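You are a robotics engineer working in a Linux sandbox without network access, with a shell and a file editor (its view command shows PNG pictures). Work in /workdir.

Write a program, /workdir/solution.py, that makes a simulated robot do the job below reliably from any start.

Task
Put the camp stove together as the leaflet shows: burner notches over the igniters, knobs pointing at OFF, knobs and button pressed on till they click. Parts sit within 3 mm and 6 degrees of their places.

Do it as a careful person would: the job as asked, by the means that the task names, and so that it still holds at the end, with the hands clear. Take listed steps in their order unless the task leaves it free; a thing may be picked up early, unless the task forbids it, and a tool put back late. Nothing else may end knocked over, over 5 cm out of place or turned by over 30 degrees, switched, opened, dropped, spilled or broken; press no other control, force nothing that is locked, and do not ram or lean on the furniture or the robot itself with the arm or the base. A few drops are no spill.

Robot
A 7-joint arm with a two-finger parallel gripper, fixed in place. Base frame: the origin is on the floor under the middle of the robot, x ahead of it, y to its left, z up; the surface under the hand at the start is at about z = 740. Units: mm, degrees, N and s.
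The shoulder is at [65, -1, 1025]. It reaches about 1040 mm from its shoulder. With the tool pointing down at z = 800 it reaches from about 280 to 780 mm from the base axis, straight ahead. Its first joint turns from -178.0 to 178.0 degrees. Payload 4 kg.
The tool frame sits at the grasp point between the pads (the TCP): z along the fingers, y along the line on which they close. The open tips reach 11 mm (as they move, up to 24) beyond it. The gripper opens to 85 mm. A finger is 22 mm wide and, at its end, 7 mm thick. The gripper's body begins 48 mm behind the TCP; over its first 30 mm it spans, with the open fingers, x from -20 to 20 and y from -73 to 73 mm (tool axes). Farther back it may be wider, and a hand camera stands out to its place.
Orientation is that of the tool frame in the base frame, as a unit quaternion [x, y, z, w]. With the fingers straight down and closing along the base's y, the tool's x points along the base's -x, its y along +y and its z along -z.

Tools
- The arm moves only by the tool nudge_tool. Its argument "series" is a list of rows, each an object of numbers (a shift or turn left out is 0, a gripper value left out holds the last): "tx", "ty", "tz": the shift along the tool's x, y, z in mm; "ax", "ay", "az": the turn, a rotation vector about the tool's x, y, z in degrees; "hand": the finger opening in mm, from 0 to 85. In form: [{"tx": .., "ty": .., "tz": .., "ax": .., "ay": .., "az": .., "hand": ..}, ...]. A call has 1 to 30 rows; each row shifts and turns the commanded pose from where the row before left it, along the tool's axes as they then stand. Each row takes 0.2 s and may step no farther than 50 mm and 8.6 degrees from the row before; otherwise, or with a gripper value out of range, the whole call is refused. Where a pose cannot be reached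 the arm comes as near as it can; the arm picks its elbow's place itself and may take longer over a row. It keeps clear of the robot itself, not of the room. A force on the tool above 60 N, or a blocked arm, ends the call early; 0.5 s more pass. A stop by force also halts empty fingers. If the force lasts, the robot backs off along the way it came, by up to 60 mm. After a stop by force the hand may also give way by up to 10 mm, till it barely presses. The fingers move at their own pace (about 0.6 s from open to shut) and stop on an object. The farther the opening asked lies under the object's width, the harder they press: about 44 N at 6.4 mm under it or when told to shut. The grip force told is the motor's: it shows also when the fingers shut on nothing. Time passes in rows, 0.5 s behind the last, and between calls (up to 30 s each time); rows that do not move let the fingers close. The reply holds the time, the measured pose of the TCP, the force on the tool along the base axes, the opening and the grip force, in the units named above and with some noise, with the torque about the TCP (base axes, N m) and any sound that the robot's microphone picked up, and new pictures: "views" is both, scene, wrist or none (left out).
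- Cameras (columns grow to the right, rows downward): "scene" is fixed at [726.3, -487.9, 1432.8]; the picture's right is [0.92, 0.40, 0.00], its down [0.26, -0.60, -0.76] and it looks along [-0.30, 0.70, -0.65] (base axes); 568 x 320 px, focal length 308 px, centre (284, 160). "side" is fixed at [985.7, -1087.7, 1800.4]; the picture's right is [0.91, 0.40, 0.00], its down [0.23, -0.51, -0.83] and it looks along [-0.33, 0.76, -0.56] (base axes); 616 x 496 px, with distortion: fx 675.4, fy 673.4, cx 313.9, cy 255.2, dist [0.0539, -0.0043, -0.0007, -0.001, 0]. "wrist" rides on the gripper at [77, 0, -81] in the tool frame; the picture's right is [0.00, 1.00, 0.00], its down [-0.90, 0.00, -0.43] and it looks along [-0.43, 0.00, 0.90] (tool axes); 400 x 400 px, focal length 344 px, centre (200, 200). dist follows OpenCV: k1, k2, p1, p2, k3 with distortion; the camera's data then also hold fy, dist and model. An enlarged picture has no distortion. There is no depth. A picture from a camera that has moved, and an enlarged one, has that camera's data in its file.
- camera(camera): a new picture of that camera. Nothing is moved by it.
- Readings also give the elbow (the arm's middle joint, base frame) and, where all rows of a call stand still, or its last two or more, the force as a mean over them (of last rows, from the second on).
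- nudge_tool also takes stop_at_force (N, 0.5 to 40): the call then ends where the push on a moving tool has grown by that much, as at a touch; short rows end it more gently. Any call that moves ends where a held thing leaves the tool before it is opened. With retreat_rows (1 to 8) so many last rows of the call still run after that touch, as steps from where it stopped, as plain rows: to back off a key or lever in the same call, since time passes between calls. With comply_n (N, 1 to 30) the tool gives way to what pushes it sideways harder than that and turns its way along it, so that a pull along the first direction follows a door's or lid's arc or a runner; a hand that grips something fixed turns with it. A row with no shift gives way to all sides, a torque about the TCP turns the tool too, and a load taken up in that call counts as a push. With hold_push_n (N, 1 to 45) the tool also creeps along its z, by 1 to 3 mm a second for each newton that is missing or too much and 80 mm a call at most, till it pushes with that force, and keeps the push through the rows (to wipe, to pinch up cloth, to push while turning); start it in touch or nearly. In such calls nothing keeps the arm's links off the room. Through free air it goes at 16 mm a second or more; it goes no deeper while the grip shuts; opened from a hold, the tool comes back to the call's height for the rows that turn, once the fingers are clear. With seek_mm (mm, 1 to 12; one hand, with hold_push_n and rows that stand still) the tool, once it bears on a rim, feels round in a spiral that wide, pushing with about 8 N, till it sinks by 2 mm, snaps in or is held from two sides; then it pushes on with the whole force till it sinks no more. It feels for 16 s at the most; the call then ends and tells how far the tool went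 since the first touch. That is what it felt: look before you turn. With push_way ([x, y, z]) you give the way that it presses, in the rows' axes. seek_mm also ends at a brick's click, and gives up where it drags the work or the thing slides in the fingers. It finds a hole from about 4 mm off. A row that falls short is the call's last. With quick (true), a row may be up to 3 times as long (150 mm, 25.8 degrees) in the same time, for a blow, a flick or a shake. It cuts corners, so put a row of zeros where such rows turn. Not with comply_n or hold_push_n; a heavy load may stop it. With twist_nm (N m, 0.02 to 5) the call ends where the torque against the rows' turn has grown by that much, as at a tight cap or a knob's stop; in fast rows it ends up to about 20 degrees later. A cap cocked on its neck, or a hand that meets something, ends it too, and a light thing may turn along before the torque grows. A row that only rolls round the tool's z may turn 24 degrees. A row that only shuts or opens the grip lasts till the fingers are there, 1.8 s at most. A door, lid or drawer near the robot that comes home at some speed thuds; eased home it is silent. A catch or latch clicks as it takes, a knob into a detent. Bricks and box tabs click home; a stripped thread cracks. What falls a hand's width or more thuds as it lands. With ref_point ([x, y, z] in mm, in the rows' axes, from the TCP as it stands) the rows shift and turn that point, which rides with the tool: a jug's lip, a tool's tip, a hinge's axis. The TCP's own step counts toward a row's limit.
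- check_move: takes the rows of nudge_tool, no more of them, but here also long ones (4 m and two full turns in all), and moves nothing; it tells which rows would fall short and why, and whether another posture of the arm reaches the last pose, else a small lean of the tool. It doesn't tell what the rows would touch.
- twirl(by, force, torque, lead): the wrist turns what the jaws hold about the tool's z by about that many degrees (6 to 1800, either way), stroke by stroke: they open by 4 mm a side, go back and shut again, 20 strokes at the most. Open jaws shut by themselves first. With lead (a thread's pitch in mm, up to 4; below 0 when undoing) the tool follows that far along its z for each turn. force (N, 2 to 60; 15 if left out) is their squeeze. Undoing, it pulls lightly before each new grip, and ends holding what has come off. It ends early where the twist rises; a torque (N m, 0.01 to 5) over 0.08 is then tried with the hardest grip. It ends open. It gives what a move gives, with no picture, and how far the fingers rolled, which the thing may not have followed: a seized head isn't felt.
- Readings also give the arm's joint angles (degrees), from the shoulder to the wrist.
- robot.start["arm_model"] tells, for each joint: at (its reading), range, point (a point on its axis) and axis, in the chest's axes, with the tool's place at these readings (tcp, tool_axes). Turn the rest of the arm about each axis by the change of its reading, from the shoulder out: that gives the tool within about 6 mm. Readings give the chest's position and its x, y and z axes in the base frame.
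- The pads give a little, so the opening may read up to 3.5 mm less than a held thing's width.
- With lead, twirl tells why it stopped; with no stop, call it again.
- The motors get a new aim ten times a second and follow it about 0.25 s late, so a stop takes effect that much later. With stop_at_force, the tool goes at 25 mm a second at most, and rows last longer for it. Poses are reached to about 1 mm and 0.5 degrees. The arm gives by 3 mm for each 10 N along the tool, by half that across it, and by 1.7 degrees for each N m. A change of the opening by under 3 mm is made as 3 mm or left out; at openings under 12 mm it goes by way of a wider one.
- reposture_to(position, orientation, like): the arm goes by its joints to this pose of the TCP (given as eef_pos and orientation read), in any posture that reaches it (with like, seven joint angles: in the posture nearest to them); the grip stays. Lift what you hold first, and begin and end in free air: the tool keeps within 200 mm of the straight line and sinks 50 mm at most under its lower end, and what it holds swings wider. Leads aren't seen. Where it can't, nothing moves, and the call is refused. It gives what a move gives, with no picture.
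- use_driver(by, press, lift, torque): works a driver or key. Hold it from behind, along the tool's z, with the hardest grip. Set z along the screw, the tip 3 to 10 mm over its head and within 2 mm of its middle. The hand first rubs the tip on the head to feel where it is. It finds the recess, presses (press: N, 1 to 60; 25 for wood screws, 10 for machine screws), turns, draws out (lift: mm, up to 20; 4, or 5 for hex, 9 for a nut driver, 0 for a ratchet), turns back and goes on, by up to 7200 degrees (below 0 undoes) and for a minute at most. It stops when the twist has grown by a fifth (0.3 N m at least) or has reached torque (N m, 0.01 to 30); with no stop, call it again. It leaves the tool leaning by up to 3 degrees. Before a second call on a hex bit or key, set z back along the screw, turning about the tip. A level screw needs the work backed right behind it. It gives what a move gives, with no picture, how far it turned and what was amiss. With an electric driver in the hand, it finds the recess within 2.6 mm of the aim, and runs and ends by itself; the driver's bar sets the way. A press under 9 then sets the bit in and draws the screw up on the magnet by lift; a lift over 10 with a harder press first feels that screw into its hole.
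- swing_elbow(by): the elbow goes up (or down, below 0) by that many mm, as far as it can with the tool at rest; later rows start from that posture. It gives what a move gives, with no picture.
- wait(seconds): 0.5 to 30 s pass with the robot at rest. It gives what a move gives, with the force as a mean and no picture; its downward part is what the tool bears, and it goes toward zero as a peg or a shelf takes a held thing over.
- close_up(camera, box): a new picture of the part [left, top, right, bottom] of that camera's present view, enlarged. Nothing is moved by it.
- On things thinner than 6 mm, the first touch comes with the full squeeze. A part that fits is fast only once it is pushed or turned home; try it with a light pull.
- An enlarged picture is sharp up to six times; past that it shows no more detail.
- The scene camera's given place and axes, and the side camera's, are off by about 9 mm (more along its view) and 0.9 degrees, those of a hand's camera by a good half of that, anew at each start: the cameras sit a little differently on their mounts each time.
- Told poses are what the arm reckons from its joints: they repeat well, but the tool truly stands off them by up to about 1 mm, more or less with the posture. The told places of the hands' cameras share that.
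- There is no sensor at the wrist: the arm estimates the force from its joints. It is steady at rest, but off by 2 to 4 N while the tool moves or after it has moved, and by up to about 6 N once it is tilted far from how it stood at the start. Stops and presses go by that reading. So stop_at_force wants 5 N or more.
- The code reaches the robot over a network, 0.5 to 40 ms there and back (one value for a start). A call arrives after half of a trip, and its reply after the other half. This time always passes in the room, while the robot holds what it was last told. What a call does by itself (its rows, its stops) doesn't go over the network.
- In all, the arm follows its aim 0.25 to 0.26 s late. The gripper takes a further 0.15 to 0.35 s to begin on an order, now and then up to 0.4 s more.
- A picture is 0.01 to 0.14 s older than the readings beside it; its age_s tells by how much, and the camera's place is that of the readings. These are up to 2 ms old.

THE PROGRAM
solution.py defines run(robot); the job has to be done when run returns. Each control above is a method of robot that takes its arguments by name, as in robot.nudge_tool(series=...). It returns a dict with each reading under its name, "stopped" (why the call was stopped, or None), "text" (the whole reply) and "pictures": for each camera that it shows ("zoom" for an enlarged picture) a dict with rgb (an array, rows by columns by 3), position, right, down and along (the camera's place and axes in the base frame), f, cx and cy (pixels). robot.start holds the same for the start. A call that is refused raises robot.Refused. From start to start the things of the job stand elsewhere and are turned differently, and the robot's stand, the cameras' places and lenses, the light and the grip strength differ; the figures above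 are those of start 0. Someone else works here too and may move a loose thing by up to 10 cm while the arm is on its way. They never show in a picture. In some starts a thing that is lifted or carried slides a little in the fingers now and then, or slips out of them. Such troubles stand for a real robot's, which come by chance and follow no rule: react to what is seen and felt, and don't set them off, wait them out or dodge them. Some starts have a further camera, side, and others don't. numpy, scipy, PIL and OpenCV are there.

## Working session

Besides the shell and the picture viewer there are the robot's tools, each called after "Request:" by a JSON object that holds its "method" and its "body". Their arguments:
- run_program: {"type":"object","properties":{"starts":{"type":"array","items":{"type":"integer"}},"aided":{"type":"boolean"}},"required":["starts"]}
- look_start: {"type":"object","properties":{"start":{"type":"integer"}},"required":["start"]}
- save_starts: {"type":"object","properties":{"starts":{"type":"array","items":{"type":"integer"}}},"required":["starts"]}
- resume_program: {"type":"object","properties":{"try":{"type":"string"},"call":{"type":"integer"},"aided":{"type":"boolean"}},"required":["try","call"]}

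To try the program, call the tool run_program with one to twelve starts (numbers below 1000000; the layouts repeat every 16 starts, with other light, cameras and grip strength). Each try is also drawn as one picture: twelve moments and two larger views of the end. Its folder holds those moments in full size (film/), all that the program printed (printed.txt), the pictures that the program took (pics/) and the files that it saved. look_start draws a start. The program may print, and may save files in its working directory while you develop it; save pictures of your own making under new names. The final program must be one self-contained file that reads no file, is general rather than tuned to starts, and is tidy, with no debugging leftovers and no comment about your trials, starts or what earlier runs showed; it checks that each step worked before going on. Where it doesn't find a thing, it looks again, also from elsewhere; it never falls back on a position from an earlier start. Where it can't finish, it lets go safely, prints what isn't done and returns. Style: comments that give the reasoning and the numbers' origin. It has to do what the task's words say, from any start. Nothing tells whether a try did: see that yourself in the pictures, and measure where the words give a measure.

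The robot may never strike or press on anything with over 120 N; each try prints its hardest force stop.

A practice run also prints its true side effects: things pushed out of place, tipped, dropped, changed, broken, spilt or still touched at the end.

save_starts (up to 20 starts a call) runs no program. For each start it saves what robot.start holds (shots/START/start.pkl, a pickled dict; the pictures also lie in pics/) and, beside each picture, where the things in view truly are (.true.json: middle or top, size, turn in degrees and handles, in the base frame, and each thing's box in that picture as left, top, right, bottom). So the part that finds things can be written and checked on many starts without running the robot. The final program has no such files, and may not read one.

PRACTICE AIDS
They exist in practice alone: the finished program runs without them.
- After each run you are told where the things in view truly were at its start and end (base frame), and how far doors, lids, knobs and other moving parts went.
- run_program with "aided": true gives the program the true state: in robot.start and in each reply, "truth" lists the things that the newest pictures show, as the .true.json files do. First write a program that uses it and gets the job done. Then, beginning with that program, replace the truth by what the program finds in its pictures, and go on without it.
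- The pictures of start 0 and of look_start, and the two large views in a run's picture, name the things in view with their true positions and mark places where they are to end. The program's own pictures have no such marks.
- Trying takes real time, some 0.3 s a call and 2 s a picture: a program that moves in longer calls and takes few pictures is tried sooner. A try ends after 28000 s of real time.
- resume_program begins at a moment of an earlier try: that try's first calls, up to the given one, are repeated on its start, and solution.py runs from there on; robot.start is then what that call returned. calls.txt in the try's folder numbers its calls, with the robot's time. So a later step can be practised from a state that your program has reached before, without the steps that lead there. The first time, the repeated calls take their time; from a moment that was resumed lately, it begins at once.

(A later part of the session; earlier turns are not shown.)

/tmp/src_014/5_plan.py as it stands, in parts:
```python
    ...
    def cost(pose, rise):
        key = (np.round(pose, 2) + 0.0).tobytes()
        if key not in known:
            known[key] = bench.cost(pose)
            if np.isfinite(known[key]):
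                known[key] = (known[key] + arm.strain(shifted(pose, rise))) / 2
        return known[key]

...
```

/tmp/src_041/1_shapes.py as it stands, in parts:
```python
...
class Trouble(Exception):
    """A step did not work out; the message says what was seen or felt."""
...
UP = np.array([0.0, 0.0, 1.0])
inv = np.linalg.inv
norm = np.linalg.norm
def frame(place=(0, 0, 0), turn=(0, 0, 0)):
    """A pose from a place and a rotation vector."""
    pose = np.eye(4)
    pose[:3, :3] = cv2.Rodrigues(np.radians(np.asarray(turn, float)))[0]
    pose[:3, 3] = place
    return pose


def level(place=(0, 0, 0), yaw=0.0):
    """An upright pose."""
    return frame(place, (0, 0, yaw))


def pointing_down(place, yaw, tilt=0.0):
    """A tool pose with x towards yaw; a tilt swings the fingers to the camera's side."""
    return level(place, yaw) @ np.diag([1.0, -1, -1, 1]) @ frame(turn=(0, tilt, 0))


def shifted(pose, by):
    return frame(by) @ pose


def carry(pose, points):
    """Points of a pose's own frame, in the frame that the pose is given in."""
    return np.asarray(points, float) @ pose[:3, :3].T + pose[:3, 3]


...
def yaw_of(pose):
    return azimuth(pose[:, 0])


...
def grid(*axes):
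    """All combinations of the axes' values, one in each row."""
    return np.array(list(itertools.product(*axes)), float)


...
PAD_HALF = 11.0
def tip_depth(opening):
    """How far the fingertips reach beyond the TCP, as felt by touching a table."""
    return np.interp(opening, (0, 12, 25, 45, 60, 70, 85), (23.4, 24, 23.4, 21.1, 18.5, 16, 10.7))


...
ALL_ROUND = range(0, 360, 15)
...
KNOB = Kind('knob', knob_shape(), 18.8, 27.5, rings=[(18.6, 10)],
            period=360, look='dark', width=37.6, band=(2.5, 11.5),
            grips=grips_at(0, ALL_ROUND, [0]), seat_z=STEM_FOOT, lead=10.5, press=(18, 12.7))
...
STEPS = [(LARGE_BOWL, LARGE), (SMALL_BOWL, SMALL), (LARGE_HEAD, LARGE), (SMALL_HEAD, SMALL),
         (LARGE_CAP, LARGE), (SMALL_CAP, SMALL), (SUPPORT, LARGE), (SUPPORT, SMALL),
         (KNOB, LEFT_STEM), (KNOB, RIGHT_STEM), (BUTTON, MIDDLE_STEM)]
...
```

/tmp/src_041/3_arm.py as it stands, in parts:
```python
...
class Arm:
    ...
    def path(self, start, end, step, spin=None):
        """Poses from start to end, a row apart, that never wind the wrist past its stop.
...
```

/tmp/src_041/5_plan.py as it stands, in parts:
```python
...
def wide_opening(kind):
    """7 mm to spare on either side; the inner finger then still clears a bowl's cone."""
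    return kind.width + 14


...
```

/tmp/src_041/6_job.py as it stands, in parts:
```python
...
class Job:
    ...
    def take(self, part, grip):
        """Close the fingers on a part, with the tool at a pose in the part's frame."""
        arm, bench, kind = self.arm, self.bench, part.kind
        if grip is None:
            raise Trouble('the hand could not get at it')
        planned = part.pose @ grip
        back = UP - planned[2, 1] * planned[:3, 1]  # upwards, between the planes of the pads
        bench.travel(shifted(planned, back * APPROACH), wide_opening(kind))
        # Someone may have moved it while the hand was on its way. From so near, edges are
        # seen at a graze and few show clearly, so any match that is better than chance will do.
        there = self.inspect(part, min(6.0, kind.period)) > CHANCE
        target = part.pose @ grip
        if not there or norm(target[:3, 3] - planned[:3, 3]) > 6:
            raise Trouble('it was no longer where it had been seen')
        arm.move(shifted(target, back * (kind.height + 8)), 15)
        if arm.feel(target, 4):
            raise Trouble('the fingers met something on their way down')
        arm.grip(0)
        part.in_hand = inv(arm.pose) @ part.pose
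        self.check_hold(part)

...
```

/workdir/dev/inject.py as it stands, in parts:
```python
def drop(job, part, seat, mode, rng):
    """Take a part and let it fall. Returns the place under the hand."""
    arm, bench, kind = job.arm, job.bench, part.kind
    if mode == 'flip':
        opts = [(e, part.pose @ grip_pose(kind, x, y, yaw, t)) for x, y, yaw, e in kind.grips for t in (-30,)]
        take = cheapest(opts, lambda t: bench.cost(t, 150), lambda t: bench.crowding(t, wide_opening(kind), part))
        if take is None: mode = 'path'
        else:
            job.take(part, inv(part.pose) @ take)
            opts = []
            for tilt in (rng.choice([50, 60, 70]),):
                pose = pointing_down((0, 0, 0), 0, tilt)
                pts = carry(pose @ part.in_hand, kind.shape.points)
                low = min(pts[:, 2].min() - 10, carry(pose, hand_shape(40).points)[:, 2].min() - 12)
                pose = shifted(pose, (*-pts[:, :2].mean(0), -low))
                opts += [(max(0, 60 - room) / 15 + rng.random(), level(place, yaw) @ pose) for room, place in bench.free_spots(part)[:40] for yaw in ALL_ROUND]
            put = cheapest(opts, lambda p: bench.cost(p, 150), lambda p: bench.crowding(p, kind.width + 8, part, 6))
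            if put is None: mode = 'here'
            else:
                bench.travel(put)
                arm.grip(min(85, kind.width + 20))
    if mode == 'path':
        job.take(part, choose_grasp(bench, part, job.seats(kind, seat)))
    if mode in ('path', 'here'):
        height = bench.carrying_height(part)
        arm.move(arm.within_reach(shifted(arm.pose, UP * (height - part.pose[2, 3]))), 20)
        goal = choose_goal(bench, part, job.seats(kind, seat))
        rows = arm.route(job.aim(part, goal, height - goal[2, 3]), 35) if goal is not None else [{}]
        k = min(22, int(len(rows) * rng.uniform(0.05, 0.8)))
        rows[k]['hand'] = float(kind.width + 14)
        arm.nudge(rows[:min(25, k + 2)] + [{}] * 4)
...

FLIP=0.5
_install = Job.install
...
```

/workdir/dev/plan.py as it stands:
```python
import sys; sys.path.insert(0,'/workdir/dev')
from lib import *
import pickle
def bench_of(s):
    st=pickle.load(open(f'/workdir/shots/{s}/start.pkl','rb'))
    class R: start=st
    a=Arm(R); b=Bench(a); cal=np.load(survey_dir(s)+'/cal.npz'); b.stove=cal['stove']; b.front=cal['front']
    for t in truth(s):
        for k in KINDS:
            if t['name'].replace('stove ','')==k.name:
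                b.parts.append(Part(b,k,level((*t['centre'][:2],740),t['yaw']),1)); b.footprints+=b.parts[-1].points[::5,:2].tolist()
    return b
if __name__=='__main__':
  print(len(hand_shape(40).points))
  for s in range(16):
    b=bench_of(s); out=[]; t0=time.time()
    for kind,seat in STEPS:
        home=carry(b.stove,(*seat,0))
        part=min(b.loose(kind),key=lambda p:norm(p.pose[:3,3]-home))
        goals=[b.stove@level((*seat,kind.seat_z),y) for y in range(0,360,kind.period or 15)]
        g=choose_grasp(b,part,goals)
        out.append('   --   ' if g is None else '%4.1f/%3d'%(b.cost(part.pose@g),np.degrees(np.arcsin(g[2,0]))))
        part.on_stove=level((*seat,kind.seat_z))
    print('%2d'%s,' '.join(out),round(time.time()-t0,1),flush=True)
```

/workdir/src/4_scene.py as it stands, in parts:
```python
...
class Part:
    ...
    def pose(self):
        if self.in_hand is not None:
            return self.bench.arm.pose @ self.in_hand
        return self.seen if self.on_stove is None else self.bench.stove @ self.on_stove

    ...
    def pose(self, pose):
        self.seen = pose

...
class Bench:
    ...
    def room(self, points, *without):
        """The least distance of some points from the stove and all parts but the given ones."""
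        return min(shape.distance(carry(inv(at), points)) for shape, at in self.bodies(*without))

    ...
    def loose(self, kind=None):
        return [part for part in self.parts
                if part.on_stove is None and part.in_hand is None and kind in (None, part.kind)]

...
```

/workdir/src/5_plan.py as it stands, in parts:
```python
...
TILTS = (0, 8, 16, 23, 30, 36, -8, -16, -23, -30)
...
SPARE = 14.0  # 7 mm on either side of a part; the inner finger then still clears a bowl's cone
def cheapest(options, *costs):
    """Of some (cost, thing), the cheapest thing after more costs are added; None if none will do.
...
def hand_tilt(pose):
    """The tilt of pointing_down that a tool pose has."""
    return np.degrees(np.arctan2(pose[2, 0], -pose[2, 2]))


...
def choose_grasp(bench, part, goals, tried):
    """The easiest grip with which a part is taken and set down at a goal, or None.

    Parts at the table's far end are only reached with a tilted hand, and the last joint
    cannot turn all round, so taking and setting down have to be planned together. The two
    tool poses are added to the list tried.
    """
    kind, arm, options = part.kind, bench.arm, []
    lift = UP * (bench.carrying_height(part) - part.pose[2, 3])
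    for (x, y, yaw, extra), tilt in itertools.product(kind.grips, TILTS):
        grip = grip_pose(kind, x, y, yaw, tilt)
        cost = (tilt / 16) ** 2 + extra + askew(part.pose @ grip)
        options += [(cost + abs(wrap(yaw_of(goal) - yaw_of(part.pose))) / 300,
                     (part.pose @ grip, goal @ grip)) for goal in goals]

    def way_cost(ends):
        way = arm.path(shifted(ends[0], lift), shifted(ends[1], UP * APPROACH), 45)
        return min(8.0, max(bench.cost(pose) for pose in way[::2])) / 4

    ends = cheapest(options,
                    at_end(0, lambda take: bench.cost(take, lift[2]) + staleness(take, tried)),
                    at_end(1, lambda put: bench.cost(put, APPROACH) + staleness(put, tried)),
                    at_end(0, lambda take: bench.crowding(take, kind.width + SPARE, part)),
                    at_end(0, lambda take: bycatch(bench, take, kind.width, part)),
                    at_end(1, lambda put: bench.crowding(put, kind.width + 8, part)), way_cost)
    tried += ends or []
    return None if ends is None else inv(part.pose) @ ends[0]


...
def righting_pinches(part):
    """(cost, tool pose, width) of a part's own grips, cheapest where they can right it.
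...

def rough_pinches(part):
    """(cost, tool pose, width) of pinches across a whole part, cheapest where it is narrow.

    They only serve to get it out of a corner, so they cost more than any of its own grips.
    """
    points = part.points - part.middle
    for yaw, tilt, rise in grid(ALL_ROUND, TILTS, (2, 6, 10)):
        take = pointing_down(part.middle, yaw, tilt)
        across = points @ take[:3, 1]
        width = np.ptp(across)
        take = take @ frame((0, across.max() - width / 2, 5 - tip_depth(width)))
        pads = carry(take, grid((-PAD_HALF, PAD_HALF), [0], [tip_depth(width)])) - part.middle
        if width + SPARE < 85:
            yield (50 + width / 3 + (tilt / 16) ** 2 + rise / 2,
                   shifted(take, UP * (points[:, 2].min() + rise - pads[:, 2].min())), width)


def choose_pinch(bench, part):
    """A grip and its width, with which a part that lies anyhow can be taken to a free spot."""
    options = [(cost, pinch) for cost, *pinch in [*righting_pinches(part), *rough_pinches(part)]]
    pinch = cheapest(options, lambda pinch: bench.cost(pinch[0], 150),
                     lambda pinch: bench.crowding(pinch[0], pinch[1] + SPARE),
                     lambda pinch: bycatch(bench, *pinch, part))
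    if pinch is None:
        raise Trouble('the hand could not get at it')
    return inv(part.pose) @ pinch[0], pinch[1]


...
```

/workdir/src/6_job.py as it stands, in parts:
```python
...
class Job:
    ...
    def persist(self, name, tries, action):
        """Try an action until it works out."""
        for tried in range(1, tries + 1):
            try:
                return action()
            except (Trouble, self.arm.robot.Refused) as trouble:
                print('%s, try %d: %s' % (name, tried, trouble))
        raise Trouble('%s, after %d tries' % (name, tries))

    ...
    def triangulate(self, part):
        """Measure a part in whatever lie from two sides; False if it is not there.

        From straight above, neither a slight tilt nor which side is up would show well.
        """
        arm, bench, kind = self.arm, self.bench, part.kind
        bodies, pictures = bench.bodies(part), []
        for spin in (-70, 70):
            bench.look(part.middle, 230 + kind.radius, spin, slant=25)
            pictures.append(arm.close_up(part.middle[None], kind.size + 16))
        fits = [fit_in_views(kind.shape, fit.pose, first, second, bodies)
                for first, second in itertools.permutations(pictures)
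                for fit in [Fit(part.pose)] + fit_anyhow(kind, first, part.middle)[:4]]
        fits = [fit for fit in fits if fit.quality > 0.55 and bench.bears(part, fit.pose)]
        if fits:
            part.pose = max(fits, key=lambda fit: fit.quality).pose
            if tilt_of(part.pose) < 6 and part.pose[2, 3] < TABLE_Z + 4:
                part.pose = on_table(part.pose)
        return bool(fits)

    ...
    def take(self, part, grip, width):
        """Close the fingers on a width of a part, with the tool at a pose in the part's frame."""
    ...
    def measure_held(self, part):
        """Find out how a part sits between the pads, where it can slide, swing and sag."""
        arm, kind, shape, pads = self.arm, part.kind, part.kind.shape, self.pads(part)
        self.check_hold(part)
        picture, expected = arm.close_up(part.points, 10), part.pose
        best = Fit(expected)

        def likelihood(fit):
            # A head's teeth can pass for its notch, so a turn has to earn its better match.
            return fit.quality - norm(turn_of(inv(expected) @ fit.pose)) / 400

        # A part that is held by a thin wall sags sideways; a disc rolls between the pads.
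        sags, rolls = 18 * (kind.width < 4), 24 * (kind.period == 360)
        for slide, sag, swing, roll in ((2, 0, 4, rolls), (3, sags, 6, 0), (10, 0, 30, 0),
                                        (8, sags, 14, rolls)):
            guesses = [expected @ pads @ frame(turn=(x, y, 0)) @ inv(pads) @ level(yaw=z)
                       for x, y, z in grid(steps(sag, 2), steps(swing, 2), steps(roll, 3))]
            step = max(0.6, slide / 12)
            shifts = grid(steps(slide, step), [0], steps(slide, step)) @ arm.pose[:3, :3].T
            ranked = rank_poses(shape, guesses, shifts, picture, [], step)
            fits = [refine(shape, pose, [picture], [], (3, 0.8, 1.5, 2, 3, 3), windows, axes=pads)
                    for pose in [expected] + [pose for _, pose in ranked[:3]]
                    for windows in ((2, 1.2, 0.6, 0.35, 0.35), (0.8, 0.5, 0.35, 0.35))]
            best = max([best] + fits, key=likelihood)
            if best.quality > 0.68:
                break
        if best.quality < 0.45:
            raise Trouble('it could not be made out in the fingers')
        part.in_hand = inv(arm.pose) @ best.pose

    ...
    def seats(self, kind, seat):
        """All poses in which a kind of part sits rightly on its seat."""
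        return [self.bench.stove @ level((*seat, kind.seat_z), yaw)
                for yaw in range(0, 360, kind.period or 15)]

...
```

View /tmp/m.png

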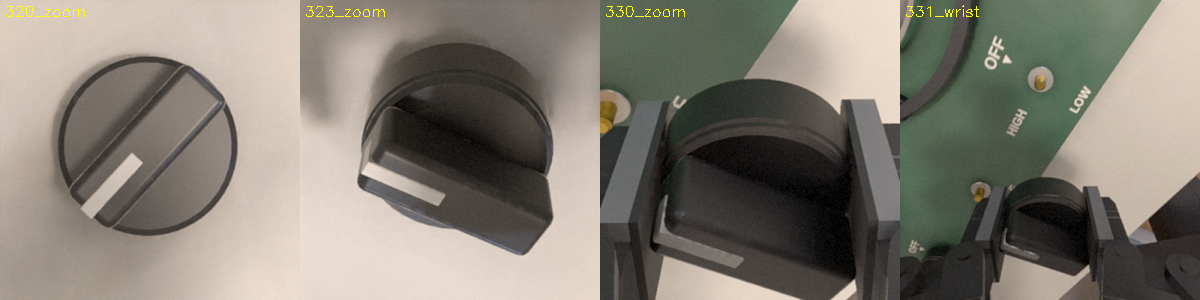

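```bash
cd /workdir; python - <<'EOF'
def sub(f, a, b):
    s = open(f).read(); assert s.count(a) == 1, (f, a, s.count(a)); open(f, 'w').write(s.replace(a, b))
sub('src/6_job.py', "        if best.quality < 0.45:\n            raise Trouble('it could not be made out", "        if best.quality < 0.38:\n            raise Trouble('it could not be made out")
sub('src/6_job.py', "if fit.quality > 0.55 and bench.bears", "if fit.quality > 0.5 and bench.bears")
sub('src/6_job.py', '''        """Try an action until it works out."""
''', '''        """Try an action until it works out; a fit that breaks down counts as a failed try."""
''')
sub('src/6_job.py', "            except (Trouble, self.arm.robot.Refused) as trouble:", "            except (Trouble, self.arm.robot.Refused, ValueError, cv2.error) as trouble:")
s=open('dev/inject.py').read()
s=s.replace("wide_opening(kind)","kind.width + SPARE").replace("job.take(part, inv(part.pose) @ take)","job.take(part, inv(part.pose) @ take, kind.width)").replace("job.take(part, choose_grasp(bench, part, job.seats(kind, seat)))","job.take(part, choose_grasp(bench, part, job.seats(kind, seat), []), kind.width)")
s=s.replace("FLIP=0.5","FLIP=0.25")
open('dev/inject.py','w').write(s)
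EOF
sh dev/mk.sh dev/inject.py
```

```text
(no output)
```

Request:
{"method": "run_program", "body": {"starts": [3,4,6,7,9,12]}}

```text
start 3: the program ran to its end; ended at 1131 s after 602 calls; force stops 0; side effects: none; picture: runs/047_start3/film.png
truly, at the start (base frame, mm): camp stove middle [494.0, 423.0, 782.0], turned -45.0 degrees; large drip bowl middle [55.0, 620.0, 753.0], turned 8.0 degrees; large burner head middle [195.0, 401.0, 750.0], turned -29.0 degrees; large flame cap middle [167.0, 518.0, 746.0], turned -57.0 degrees; pan support middle [321.0, 724.0, 761.0], turned 152.0 degrees; small drip bowl middle [626.0, 16.0, 753.0], turned 52.0 degrees; small burner head middle [523.0, 84.0, 750.0], turned 115.0 degrees; small flame cap middle [286.0, 353.0, 746.0], turned 167.0 degrees; pan support middle [781.0, 237.0, 761.0], turned -33.0 degrees; stove knob middle [254.0, 548.0, 754.0], turned -56.0 degrees; stove knob middle [632.0, 177.0, 754.0], turned -87.0 degrees; igniter button middle [823.0, -12.0, 749.0], turned 117.0 degrees
truly, at the end (base frame, mm): camp stove middle [494.0, 423.0, 782.0], turned -45.0 degrees; large drip bowl middle [441.0, 515.0, 807.0], turned 7.0 degrees; large burner head middle [440.0, 515.0, 820.0], turned -45.0 degrees; large flame cap middle [441.0, 514.0, 830.0], turned -65.0 degrees; pan support middle [440.0, 515.0, 831.0], turned 135.0 degrees; small drip bowl middle [585.0, 368.0, 807.0], turned 53.0 degrees; small burner head middle [586.0, 370.0, 820.0], turned -45.0 degrees; small flame cap middle [585.0, 370.0, 830.0], turned 159.0 degrees; pan support middle [586.0, 369.0, 831.0], turned -45.0 degrees; stove knob middle [346.0, 421.0, 827.0], turned -46.0 degrees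; stove knob middle [491.0, 275.0, 827.0], turned -46.0 degrees; igniter button middle [419.0, 348.0, 822.0], turned 110.0 degrees
large drip bowl, try 1: INJECTED path
small drip bowl, try 1: INJECTED path
large burner head, try 1: INJECTED path
small burner head, try 1: INJECTED path
large flame cap, try 1: INJECTED path
small flame cap, try 1: it was no longer where it had been seen
pan support, try 1: INJECTED path
pan support, try 1: INJECTED path
knob, try 1: INJECTED path
knob, try 1: INJECTED path
knob, try 2: it has to be stood on a free spot first
igniter button, try 1: INJECTED path
The stove is put together.

start 4: the program ran to its end; ended at 1548 s after 790 calls; force stops 0; side effects: none; picture: runs/047_start4/film.png
truly, at the start (base frame, mm): camp stove middle [600.0, 427.0, 782.0], turned -39.0 degrees; large drip bowl middle [93.0, 614.0, 753.0], turned 134.0 degrees; large burner head middle [291.0, 366.0, 750.0], turned 136.0 degrees; large flame cap middle [266.0, 581.0, 746.0], turned 74.0 degrees; pan support middle [340.0, 737.0, 761.0], turned -48.0 degrees; small drip bowl middle [682.0, 0.0, 753.0], turned 133.0 degrees; small burner head middle [537.0, 91.0, 750.0], turned 23.0 degrees; small flame cap middle [444.0, 237.0, 746.0], turned 116.0 degrees; pan support middle [881.0, 202.0, 761.0], turned 136.0 degrees; stove knob middle [195.0, 690.0, 754.0], turned 108.0 degrees; stove knob middle [753.0, 99.0, 754.0], turned -86.0 degrees; igniter button middle [808.0, -52.0, 749.0], turned -59.0 degrees
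truly, at the end (base frame, mm): camp stove middle [600.0, 427.0, 782.0], turned -39.0 degrees; large drip bowl middle [536.0, 513.0, 807.0], turned 142.0 degrees; large burner head middle [535.0, 512.0, 820.0], turned -38.0 degrees; large flame cap middle [536.0, 512.0, 830.0], turned 68.0 degrees; pan support middle [537.0, 512.0, 831.0], turned -38.0 degrees; small drip bowl middle [698.0, 384.0, 807.0], turned -168.0 degrees; small burner head middle [697.0, 384.0, 820.0], turned -39.0 degrees; small flame cap middle [697.0, 385.0, 830.0], turned -123.0 degrees; pan support middle [698.0, 384.0, 831.0], turned 141.0 degrees; stove knob middle [453.0, 408.0, 827.0], turned -36.0 degrees; stove knob middle [614.0, 280.0, 827.0], turned -39.0 degrees; igniter button middle [534.0, 344.0, 822.0], turned 123.0 degrees
large drip bowl, try 1: INJECTED path
small drip bowl, try 1: INJECTED path
large burner head, try 1: INJECTED flip
large burner head, try 2: it has to be stood on a free spot first
large burner head, try 3: a move was stopped: stopped in row 7: the held thing left the tool; the commanded pose is now the measured one
small burner head, try 1: it was no longer where it had been seen
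large flame cap, try 1: INJECTED flip
small flame cap, try 1: INJECTED path
small flame cap, try 2: it has to be stood on a free spot first
pan support, try 1: INJECTED path
pan support, try 1: INJECTED path
knob, try 1: INJECTED path
knob, try 2: a move was stopped: stopped in row 11: the held thing left the tool; the commanded pose is now the measured one
knob, try 3: it has to be stood on a free spot first
knob, try 1: INJECTED flip
igniter button, try 1: INJECTED flip
igniter button, try 2: it has to be stood on a free spot first
The stove is put together.

start 6: the program ran to its end; ended at 1571 s after 799 calls; force stops 0; side effects: none; picture: runs/047_start6/film.png
truly, at the start (base frame, mm): camp stove middle [537.0, 358.0, 782.0], turned -45.0 degrees; large drip bowl middle [63.0, 484.0, 753.0], turned -136.0 degrees; large burner head middle [306.0, 278.0, 750.0], turned 107.0 degrees; large flame cap middle [166.0, 588.0, 746.0], turned 54.0 degrees; pan support middle [295.0, 681.0, 761.0], turned 42.0 degrees; small drip bowl middle [621.0, -16.0, 753.0], turned 141.0 degrees; small burner head middle [451.0, 176.0, 750.0], turned 156.0 degrees; small flame cap middle [499.0, 121.0, 746.0], turned -159.0 degrees; pan support middle [903.0, 61.0, 761.0], turned -47.0 degrees; stove knob middle [254.0, 439.0, 754.0], turned 132.0 degrees; stove knob middle [759.0, 102.0, 754.0], turned 115.0 degrees; igniter button middle [774.0, 11.0, 749.0], turned -152.0 degrees
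truly, at the end (base frame, mm): camp stove middle [537.0, 358.0, 782.0], turned -45.0 degrees; large drip bowl middle [483.0, 449.0, 807.0], turned -136.0 degrees; large burner head middle [483.0, 449.0, 820.0], turned -44.0 degrees; large flame cap middle [483.0, 449.0, 830.0], turned 52.0 degrees; pan support middle [483.0, 449.0, 831.0], turned 45.0 degrees; small drip bowl middle [628.0, 305.0, 807.0], turned 143.0 degrees; small burner head middle [629.0, 304.0, 820.0], turned -45.0 degrees; small flame cap middle [629.0, 304.0, 830.0], turned 60.0 degrees; pan support middle [628.0, 305.0, 831.0], turned -45.0 degrees; stove knob middle [535.0, 210.0, 827.0], turned -46.0 degrees; stove knob middle [389.0, 355.0, 827.0], turned -44.0 degrees; igniter button middle [462.0, 283.0, 822.0], turned -27.0 degrees
large drip bowl, try 1: INJECTED path
small drip bowl, try 1: INJECTED path
large burner head, try 1: INJECTED path
small burner head, try 1: INJECTED flip
small burner head, try 2: it has to be stood on a free spot first
large flame cap, try 1: INJECTED path
small flame cap, try 1: INJECTED path
small flame cap, try 2: it has to be stood on a free spot first
small flame cap, try 3: it has to be stood on a free spot first
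pan support, try 1: a move was stopped: stopped in row 7: the held thing left the tool; the commanded pose is now the measured one
pan support, try 2: a move was stopped: stopped in row 7: the held thing left the tool; the commanded pose is now the measured one
pan support, try 1: INJECTED path
knob, try 1: INJECTED flip
knob, try 2: it has to be stood on a free spot first
knob, try 3: a move was stopped: stopped in row 6: the held thing left the tool; the commanded pose is now the measured one
knob, try 1: INJECTED path
igniter button, try 1: a move was stopped: stopped in row 8: the held thing left the tool; the commanded pose is now the measured one
igniter button, try 2: it has to be stood on a free spot first
The stove is put together.

start 7: the program ran to its end; ended at 1184 s after 626 calls; force stops 0; side effects: none; picture: runs/047_start7/film.png
truly, at the start (base frame, mm): camp stove middle [490.0, 491.0, 782.0], turned -46.0 degrees; large drip bowl middle [76.0, 679.0, 753.0], turned -41.0 degrees; large burner head middle [152.0, 499.0, 750.0], turned 156.0 degrees; large flame cap middle [260.0, 375.0, 746.0], turned 24.0 degrees; pan support middle [275.0, 761.0, 761.0], turned -54.0 degrees; small drip bowl middle [580.0, 58.0, 753.0], turned -25.0 degrees; small burner head middle [494.0, 140.0, 750.0], turned 85.0 degrees; small flame cap middle [391.0, 283.0, 746.0], turned -100.0 degrees; pan support middle [791.0, 260.0, 761.0], turned -54.0 degrees; stove knob middle [209.0, 602.0, 754.0], turned 117.0 degrees; stove knob middle [604.0, 193.0, 754.0], turned -111.0 degrees; igniter button middle [834.0, 98.0, 749.0], turned 37.0 degrees
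truly, at the end (base frame, mm): camp stove middle [490.0, 491.0, 782.0], turned -46.0 degrees; large drip bowl middle [438.0, 583.0, 807.0], turned -34.0 degrees; large burner head middle [437.0, 583.0, 820.0], turned -45.0 degrees; large flame cap middle [437.0, 584.0, 830.0], turned 38.0 degrees; pan support middle [437.0, 583.0, 831.0], turned -46.0 degrees; small drip bowl middle [581.0, 436.0, 807.0], turned -28.0 degrees; small burner head middle [581.0, 435.0, 820.0], turned -46.0 degrees; small flame cap middle [581.0, 435.0, 830.0], turned 8.0 degrees; pan support middle [581.0, 435.0, 831.0], turned -46.0 degrees; stove knob middle [342.0, 491.0, 827.0], turned -45.0 degrees; stove knob middle [485.0, 343.0, 827.0], turned -48.0 degrees; igniter button middle [413.0, 417.0, 822.0], turned 24.0 degrees
large drip bowl, try 1: INJECTED path
small drip bowl, try 1: INJECTED path
large burner head, try 1: INJECTED flip
large burner head, try 2: it has to be stood on a free spot first
small burner head, try 1: INJECTED path
large flame cap, try 1: INJECTED path
small flame cap, try 1: INJECTED path
pan support, try 1: INJECTED path
pan support, try 1: INJECTED path
knob, try 1: INJECTED path
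knob, try 1: INJECTED path
igniter button, try 1: INJECTED path
The stove is put together.

start 9: the program ran to its end; ended at 836 s after 422 calls; force stops 0; side effects: none; picture: runs/047_start9/film.png
truly, at the start (base frame, mm): camp stove middle [565.0, 425.0, 782.0], turned -43.0 degrees; large drip bowl middle [46.0, 622.0, 753.0], turned 133.0 degrees; large burner head middle [233.0, 498.0, 750.0], turned 1.0 degrees; large flame cap middle [306.0, 567.0, 746.0], turned -74.0 degrees; pan support middle [386.0, 731.0, 761.0], turned -58.0 degrees; small drip bowl middle [728.0, 11.0, 753.0], turned -47.0 degrees; small burner head middle [364.0, 339.0, 750.0], turned -45.0 degrees; small flame cap middle [891.0, 33.0, 746.0], turned -94.0 degrees; pan support middle [913.0, 219.0, 761.0], turned 140.0 degrees; stove knob middle [176.0, 645.0, 754.0], turned -30.0 degrees; stove knob middle [686.0, 183.0, 754.0], turned 45.0 degrees; igniter button middle [686.0, 101.0, 749.0], turned -62.0 degrees
truly, at the end (base frame, mm): camp stove middle [565.0, 425.0, 782.0], turned -43.0 degrees; large drip bowl middle [508.0, 515.0, 807.0], turned 140.0 degrees; large burner head middle [508.0, 515.0, 820.0], turned -43.0 degrees; large flame cap middle [508.0, 515.0, 830.0], turned -94.0 degrees; pan support middle [386.0, 731.0, 761.0], turned -58.0 degrees; small drip bowl middle [658.0, 374.0, 807.0], turned -54.0 degrees; small burner head middle [659.0, 374.0, 820.0], turned -44.0 degrees; small flame cap middle [734.0, 267.0, 745.0], turned -167.0 degrees; pan support middle [913.0, 219.0, 761.0], turned 140.0 degrees; stove knob middle [175.0, 644.0, 754.0], turned -30.0 degrees; stove knob middle [686.0, 183.0, 754.0],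 turned 45.0 degrees; igniter button middle [686.0, 102.0, 749.0], turned -61.0 degrees; press leaflet middle [920.0, 510.0, 873.0], turned 135.0 degrees
large drip bowl, try 1: INJECTED path
small drip bowl, try 1: INJECTED path
large burner head, try 1: it was no longer where it had been seen
small burner head, try 1: INJECTED path
large flame cap, try 1: INJECTED flip
large flame cap, try 2: it has to be stood on a free spot first
small flame cap, try 1: INJECTED path
small flame cap, try 2: the hand could not get at it
small flame cap, try 3: the hand could not get at it
small flame cap, try 4: the hand could not get at it
small flame cap, try 5: the hand could not get at it
small flame cap, try 6: the hand could not get at it
small flame cap, try 7: the hand could not get at it
small flame cap, try 8: the hand could not get at it
small flame cap, try 9: the hand could not get at it
small flame cap, try 10: the hand could not get at it
small flame cap, try 11: the hand could not get at it
small flame cap, try 12: the hand could not get at it
Given up: small flame cap, after 12 tries.
Not put on: small flame cap, pan support, pan support, knob, knob, igniter button.

start 12: the program ran to its end; ended at 1209 s after 644 calls; force stops 0; side effects: none; picture: runs/047_start12/film.png
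truly, at the start (base frame, mm): camp stove middle [444.0, 487.0, 782.0], turned -44.0 degrees; large drip bowl middle [-25.0, 706.0, 753.0], turned -108.0 degrees; large burner head middle [156.0, 580.0, 750.0], turned -38.0 degrees; large flame cap middle [299.0, 311.0, 746.0], turned 85.0 degrees; pan support middle [229.0, 794.0, 761.0], turned 150.0 degrees; small drip bowl middle [582.0, 102.0, 753.0], turned 134.0 degrees; small burner head middle [446.0, 183.0, 750.0], turned -101.0 degrees; small flame cap middle [543.0, 214.0, 746.0], turned 112.0 degrees; pan support middle [744.0, 289.0, 761.0], turned 143.0 degrees; stove knob middle [87.0, 632.0, 754.0], turned -12.0 degrees; stove knob middle [684.0, 145.0, 754.0], turned 147.0 degrees; igniter button middle [726.0, 113.0, 749.0], turned -59.0 degrees
truly, at the end (base frame, mm): camp stove middle [444.0, 487.0, 782.0], turned -44.0 degrees; large drip bowl middle [388.0, 578.0, 807.0], turned -105.0 degrees; large burner head middle [388.0, 578.0, 820.0], turned -44.0 degrees; large flame cap middle [389.0, 578.0, 830.0], turned 62.0 degrees; pan support middle [389.0, 578.0, 831.0], turned 136.0 degrees; small drip bowl middle [538.0, 436.0, 807.0], turned 124.0 degrees; small burner head middle [538.0, 435.0, 820.0], turned -44.0 degrees; small flame cap middle [538.0, 435.0, 830.0], turned 126.0 degrees; pan support middle [538.0, 436.0, 831.0], turned 136.0 degrees; stove knob middle [296.0, 482.0, 827.0], turned -43.0 degrees; stove knob middle [445.0, 339.0, 827.0], turned -44.0 degrees; igniter button middle [371.0, 410.0, 822.0], turned -51.0 degrees
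large drip bowl, try 1: INJECTED path
small drip bowl, try 1: INJECTED path
small drip bowl, try 2: a move was stopped: stopped in row 5: the held thing left the tool; the commanded pose is now the measured one
large burner head, try 1: INJECTED path
small burner head, try 1: INJECTED path
large flame cap, try 1: INJECTED path
small flame cap, try 1: INJECTED path
pan support, try 1: INJECTED path
pan support, try 1: INJECTED path
knob, try 1: INJECTED path
knob, try 1: INJECTED flip
knob, try 2: it has to be stood on a free spot first
igniter button, try 1: INJECTED path
The stove is put together.
```

```bash
cd /workdir; python - <<'EOF'
def sub(f, a, b):
    s = open(f).read(); assert s.count(a) == 1, (f, a, s.count(a)); open(f, 'w').write(s.replace(a, b))
s = open('src/5_plan.py').read()
i, j = s.index('def rough_pinches'), s.index('def choose_pinch')
s = s[:i] + '''def rough_pinches(part, heading):
    """(cost, tool pose, width) of pinches across a whole part, cheapest where it is narrow.

    They only serve to get it out of a corner, so they cost more than any of its own grips.
    Some close along the heading of the stove's walls, and with the pads' edges rather than
    their middles, which leaves the hand 7 mm more room.
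    """
    points = part.points - part.middle
    for turn, tilt, aside, rise in grid(ALL_ROUND, TILTS, (-7, 0, 7), (2, 6, 10)):
        take = pointing_down(part.middle, heading + turn, tilt)
        across = points @ take[:3, 1]
        width = np.ptp(across)
        take = take @ frame((aside, across.max() - width / 2, 5 - tip_depth(width)))
        pads = carry(take, grid((-PAD_HALF, PAD_HALF), [0], [tip_depth(width)])) - part.middle
        if width + SPARE < 85:
            yield (50 + width / 3 + (tilt / 16) ** 2 + abs(aside) / 2 + rise,
                   shifted(take, UP * (points[:, 2].min() + rise - pads[:, 2].min())), width)


''' + s[j:]
open('src/5_plan.py', 'w').write(s)
sub('src/5_plan.py', '''    options = [(cost, pinch) for cost, *pinch in [*righting_pinches(part), *rough_pinches(part)]]
    pinch = cheapest(options, lambda pinch: bench.cost(pinch[0], 150),
''', '''    options = [*righting_pinches(part), *rough_pinches(part, yaw_of(bench.stove))]
    pinch = cheapest([(cost, pinch) for cost, *pinch in options],
                     lambda pinch: bench.cost(pinch[0], 150),
''')
EOF
grep -n "INJECTED\|locate t" runs/047_start9/log.txt | sed -n 9,16p | cut -c1-160; grep "prepare" runs/047_start9/log.txt | cut -c1-160; head -30 dev/plan2.py
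```

```text
161:  locate t=384.8 ===== large flame cap [307.82 566.39 740.  ] [-0.    0.   -0.02]
175:  locate t=430.4 ===== large flame cap [765.8   16.37 751.67] [ -10.12 -177.26    0.23]
194:  locate t=496.9 ===== large flame cap [772.13  20.74 740.  ] [ 0. -0. -0.]
220:  locate t=532.5 ===== small flame cap [891.18  32.4  740.  ] [-0. -0. -0.]
233:  locate t=565.9 ===== small flame cap [735.23 266.25 751.68] [ -46.21 -170.21    5.9 ]
239:  locate t=593.1 ===== small flame cap [735.13 265.99 751.28] [161.08 -74.43  -5.38]
245:  locate t=619.5 ===== small flame cap [735.17 265.93 751.76] [178.27  11.9   -7.24]
251:  locate t=643.8 ===== small flame cap [735.17 265.96 751.39] [  -7.27 -175.7     1.84]
  prepare t=47.4 stove [560.27 418.54 739.99] [ -0.01   0.01 -43.67] mount [ 1.08 -0.47 -3.89] [-0.02 -0.32 -0.1 ] parts 11
import sys; sys.path.insert(0,'/workdir/dev')
from plan import *
rng=np.random.default_rng(0)
for s in range(0,16,3):
  for tau in (180,90):
    b=bench_of(s); out=[]; t0=time.time()
    for kind,seat in STEPS:
        home=carry(b.stove,(*seat,0))
        part=min(b.loose(kind),key=lambda p:norm(p.pose[:3,3]-home))
        was=part.pose
        R=level(yaw=rng.uniform(0,360))@frame(turn=(0,tau if kind.radius<40 or tau==180 else 30,0))@level(yaw=rng.uniform(0,360))
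        pts=carry(R,kind.shape.points)
        part.pose=shifted(R,was[:3,3]-[*pts[:,:2].mean(0),pts[:,2].min()])
        g=choose_pinch(b,part)
        if g is None: out.append('    --     ')
        else:
            tk=hand_tilt(part.pose@g); part.in_hand=inv(g)
            put=choose_rest(b,part)
            out.append('%3d>  --   '%tk if put is None else '%3d>%3d:%3d'%(tk,hand_tilt(put),tilt_of(put@part.in_hand)))
        part.in_hand=None
        part.on_stove=level((*seat,kind.seat_z))
    print('%2d'%s,tau,' | '.join(out),round(time.time()-t0,1),flush=True)
```

```bash
cd /workdir; cat > dev/plan3.py <<'EOF'
import sys; sys.path.insert(0,'/workdir/dev')
from plan import *
s=int(sys.argv[1]); rng=np.random.default_rng(s)
for rep in range(2):
    b=bench_of(s); out=[]; t0=time.time()
    for kind,seat in STEPS:
        home=carry(b.stove,(*seat,0))
        part=min(b.loose(kind),key=lambda p:norm(p.pose[:3,3]-home))
        if kind.radius<40:
            tau=rng.choice([0,90,180] if kind is not KNOB else [0,90,130])
            R=level(yaw=rng.uniform(0,360))@frame(turn=(0,tau,0))@level(yaw=rng.uniform(0,360))
            pts=carry(R,kind.shape.points); gap=rng.uniform(0,4); side=rng.integers(3)
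            m=pts[:,:2].mean(0)
            at=[(rng.uniform(-200,200)-m[0],-135-gap-pts[:,1].max()),(210+gap-pts[:,0].min(),rng.uniform(-130,60)-m[1]),(-210-gap-pts[:,0].max(),rng.uniform(-130,60)-m[1])][side]
            part.pose=b.front@shifted(R,(*at,-pts[:,2].min()))
            clear=b.room(part.points,part)
            try:
                g,w=choose_pinch(b,part); out.append('%s%d w%.0f t%.0f'%(kind.name[:1]+kind.name.split()[-1][0],tau,w,hand_tilt(part.pose@g)))
            except Trouble: out.append('%s%d FAIL(s%d room %.0f)'%(kind.name[:1]+kind.name.split()[-1][0],tau,side,clear))
        part.on_stove=level((*seat,kind.seat_z))
    print('%2d'%s,' | '.join(out),round(time.time()-t0,1),flush=True)
EOF
nproc; for s in 1 4 5 9 11 14; do python dev/plan3.py $s & done; wait
```

```text
2
 4 lh180 w58 t-42 | sh90 w41 t8 | lc180 w59 t-30 | sc90 w44 t36 | kk130 FAIL(s1 room 3) | kk130 w38 t-41 | ib90 w22 t8 71.1
11 lh0 w58 t-0 | sh90 w30 t8 | lc180 w59 t-6 | sc0 w45 t6 | kk130 w42 t8 | kk0 w38 t6 | ib90 w21 t8 78.9
 1 lh90 w59 t8 | sh0 w44 t18 | lc0 w59 t-0 | sc0 w45 t6 | kk130 w39 t8 | kk130 w38 t11 | ib0 w20 t16 88.8
 9 lh90 w31 t-8 | sh180 w44 t-0 | lc0 w59 t-0 | sc90 w46 t-16 | kk0 w38 t-12 | kk90 w44 t8 | ib90 w25 t16 90.5
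14 lh0 w58 t12 | sh0 w44 t-6 | lc180 w59 t-42 | sc0 w45 t18 | kk0 w38 t6 | kk0 w38 t-12 | ib180 FAIL(s0 room 1) 110.0
 5 lh180 w58 t-42 | sh0 FAIL(s0 room -5) | lc0 w59 t-18 | sc180 w45 t0 | kk130 w38 t8 | kk90 w39 t0 | ib180 FAIL(s0 room 2) 127.8
 4 lh0 FAIL(s1 room 3) | sh180 FAIL(s1 room 2) | lc0 FAIL(s1 room 0) | sc0 w45 t6 | kk130 w39 t-8 | kk130 w45 t-0 | ib90 FAIL(s1 room 3) 79.8
 1 lh90 w27 t-16 | sh0 w44 t-0 | lc0 FAIL(s2 room 1) | sc180 w45 t6 | kk90 w39 t-8 | kk130 w38 t5 | ib180 w20 t8 87.9
14 lh90 w35 t23 | sh180 w44 t-30 | lc90 w19 t-30 | sc90 w29 t8 | kk130 w38 t9 | kk0 w38 t-18 | ib0 w20 t-16 68.0
11 lh0 FAIL(s2 room 0) | sh0 w44 t6 | lc90 FAIL(s0 room 0) | sc90 FAIL(s2 room 0) | kk0 w38 t0 | kk130 w43 t-16 | ib0 FAIL(s2 room 3) 105.9
 5 lh0 w58 t-18 | sh0 w44 t-6 | lc90 w43 t23 | sc0 w45 t-12 | kk90 w36 t-16 | kk90 w39 t-16 | ib90 w25 t-16 61.7
 9 lh0 FAIL(s1 room 3) | sh90 w45 t-16 | lc0 FAIL(s1 room -6) | sc0 w45 t6 | kk90 w38 t6 | kk0 FAIL(s1 room 3) | ib0 w20 t8 103.3
```

```bash
cd /workdir && cat src/[1-9]*.py > solution.py && wc -l solution.py && awk 'length>100{print FILENAME": "FNR}' solution.py; python -m pyflakes solution.py 2>&1 | head; python -c "import ast;ast.parse(open('solution.py').read())"; diff <(cat /tmp/solution_042.py) solution.py
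```

```text
1925 solution.py
python3.13: No module named pyflakes
1038a1039
>         self.width = kind.width  # where the fingers hold it
1142,1143c1143,1144
<         """(room, place) of the emptiest spots between the places where parts have stood."""
<         outline = cv2.convexHull(np.float32(self.footprints))
---
>         """(room, place) of the emptiest spots between the stove and where parts have stood."""
>         outline = cv2.convexHull(np.float32(self.footprints + [self.stove[:2, 3]]))
1371a1373
> SPARE = 14.0  # 7 mm on either side of a part; the inner finger then still clears a bowl's cone
1416,1420d1417
< def wide_opening(kind):
<     """7 mm to spare on either side; the inner finger then still clears a bowl's cone."""
<     return kind.width + 14
< 
< 
1432,1434c1429,1431
< def bycatch(bench, take, part):
<     """An endless cost if the closing fingers would meet anything besides the part."""
<     return 0.0 if np.isfinite(bench.crowding(take, part.kind.width, part, least=0.5)) else np.inf
---
> def bycatch(bench, take, width, part):
>     """An endless cost if fingers that close to a width would meet anything besides the part."""
>     return 0.0 if np.isfinite(bench.crowding(take, width, part, least=0.5)) else np.inf
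1465,1466c1462,1463
<                     at_end(0, lambda take: bench.crowding(take, wide_opening(kind), part)),
<                     at_end(0, lambda take: bycatch(bench, take, part)),
---
>                     at_end(0, lambda take: bench.crowding(take, kind.width + SPARE, part)),
>                     at_end(0, lambda take: bycatch(bench, take, kind.width, part)),
1483,1484c1480,1481
< def choose_pinch(bench, part):
<     """A grip for a part that lies anyhow, which lets the hand turn it far towards upright.
---
> def righting_pinches(part):
>     """(cost, tool pose, width) of a part's own grips, cheapest where they can right it.
1489c1486
<     kind, options = part.kind, []
---
>     kind = part.kind
1495,1500c1492,1525
<         options += [(left / 4 + (tilt / 30) ** 2 + askew(take) + extra / 4 + rise / 2,
<                      shifted(take @ spot, UP * rise)) for rise in (0, 2, 4)]
<     take = cheapest(options, lambda take: bench.cost(take, 150),
<                     lambda take: bench.crowding(take, wide_opening(kind)),
<                     lambda take: bycatch(bench, take, part))
<     return None if take is None else inv(part.pose) @ take
---
>         for rise in (0, 2, 4):
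>             yield (left / 4 + (tilt / 30) ** 2 + askew(take) + extra / 4 + rise / 2,
>                    shifted(take @ spot, UP * rise), kind.width)
> 
> 
> def rough_pinches(part, heading):
>     """(cost, tool pose, width) of pinches across a whole part, cheapest where it is narrow.
> 
>     They only serve to get it out of a corner, so they cost more than any of its own grips.
>     Some close along the heading of the stove's walls, and with the pads' edges rather than
>     their middles, which leaves the hand 7 mm more room.
>     """
>     points = part.points - part.middle
>     for turn, tilt, aside, rise in grid(ALL_ROUND, TILTS, (-7, 0, 7), (2, 6, 10)):
>         take = pointing_down(part.middle, heading + turn, tilt)
>         across = points @ take[:3, 1]
>         width = np.ptp(across)
>         take = take @ frame((aside, across.max() - width / 2, 5 - tip_depth(width)))
>         pads = carry(take, grid((-PAD_HALF, PAD_HALF), [0], [tip_depth(width)])) - part.middle
>         if width + SPARE < 85:
>             yield (50 + width / 3 + (tilt / 16) ** 2 + abs(aside) / 2 + rise,
>                    shifted(take, UP * (points[:, 2].min() + rise - pads[:, 2].min())), width)
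> 
> 
> def choose_pinch(bench, part):
>     """A grip and its width, with which a part that lies anyhow can be taken to a free spot."""
>     options = [*righting_pinches(part), *rough_pinches(part, yaw_of(bench.stove))]
>     pinch = cheapest([(cost, pinch) for cost, *pinch in options],
>                      lambda pinch: bench.cost(pinch[0], 150),
>                      lambda pinch: bench.crowding(pinch[0], pinch[1] + SPARE),
>                      lambda pinch: bycatch(bench, *pinch, part))
>     if pinch is None:
>         raise Trouble('the hand could not get at it')
>     return inv(part.pose) @ pinch[0], pinch[1]
1508,1509c1533
<     kind, options = part.kind, []
<     lean, spots = hand_tilt(inv(part.in_hand)), bench.free_spots(part)
---
>     spots, options = bench.free_spots(part), []
1512c1536
<         points = carry(pose @ part.in_hand, kind.shape.points)
---
>         points = carry(pose @ part.in_hand, part.kind.shape.points)
1515c1539
<         fall = max(0.0, bottom + 3 - carry(pose, hand_shape(round(kind.width)).points)[:, 2].min())
---
>         fall = max(0.0, bottom + 3 - carry(pose, hand_shape(round(part.width)).points)[:, 2].min())
1518c1542,1543
<             cost = ((lean - tilt) / 15) ** 2 + (max(0, abs(tilt) - 45) / 15) ** 2 + fall / 8
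---
>             lean = tilt_of(pose @ part.in_hand)
>             cost = (lean / 15) ** 2 + (max(0, abs(tilt) - 45) / 15) ** 2 + fall / 8
1522c1547
<                     lambda put: bench.crowding(put, kind.width + 8, part))
---
>                     lambda put: bench.crowding(put, part.width + 8, part))
1555c1580
<         """Try an action until it works out."""
---
>         """Try an action until it works out; a fit that breaks down counts as a failed try."""
1559c1584
<             except (Trouble, self.arm.robot.Refused) as trouble:
---
>             except (Trouble, self.arm.robot.Refused, ValueError, cv2.error) as trouble:
1651c1676
<         fits = [fit for fit in fits if fit.quality > 0.55 and bench.bears(part, fit.pose)]
---
>         fits = [fit for fit in fits if fit.quality > 0.5 and bench.bears(part, fit.pose)]
1660,1661c1685,1686
<     def take(self, part, grip):
<         """Close the fingers on a part, with the tool at a pose in the part's frame."""
---
>     def take(self, part, grip, width):
>         """Close the fingers on a width of a part, with the tool at a pose in the part's frame."""
1663,1664d1687
<         if grip is None:
<             raise Trouble('the hand could not get at it')
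1667c1690
<         bench.travel(shifted(planned, back * APPROACH), wide_opening(kind))
---
>         bench.travel(shifted(planned, back * APPROACH), width + SPARE)
1678c1701,1703
<         part.in_hand = inv(arm.pose) @ part.pose
---
>         part.in_hand, part.width = inv(arm.pose) @ part.pose, width
>         if width != kind.width:  # pinched askew, it turns until it lies flat between the pads
>             part.width = np.clip(arm.opening, min(kind.width, kind.height), width)
1683c1708
<         width, squeeze = part.kind.width, self.arm.reading['gripper_force']
---
>         width, squeeze = part.width, self.arm.reading['gripper_force']
1723c1748
<         if best.quality < 0.45:
---
>         if best.quality < 0.38:
1752c1777
<         arm.grip(part.kind.width + 8)
---
>         arm.grip(part.width + 8)
1867c1892
<                 self.take(part, choose_pinch(self.bench, part))
---
>                 self.take(part, *choose_pinch(self.bench, part))
1869c1894
<             self.take(part, grip)
---
>             self.take(part, grip, kind.width)
```

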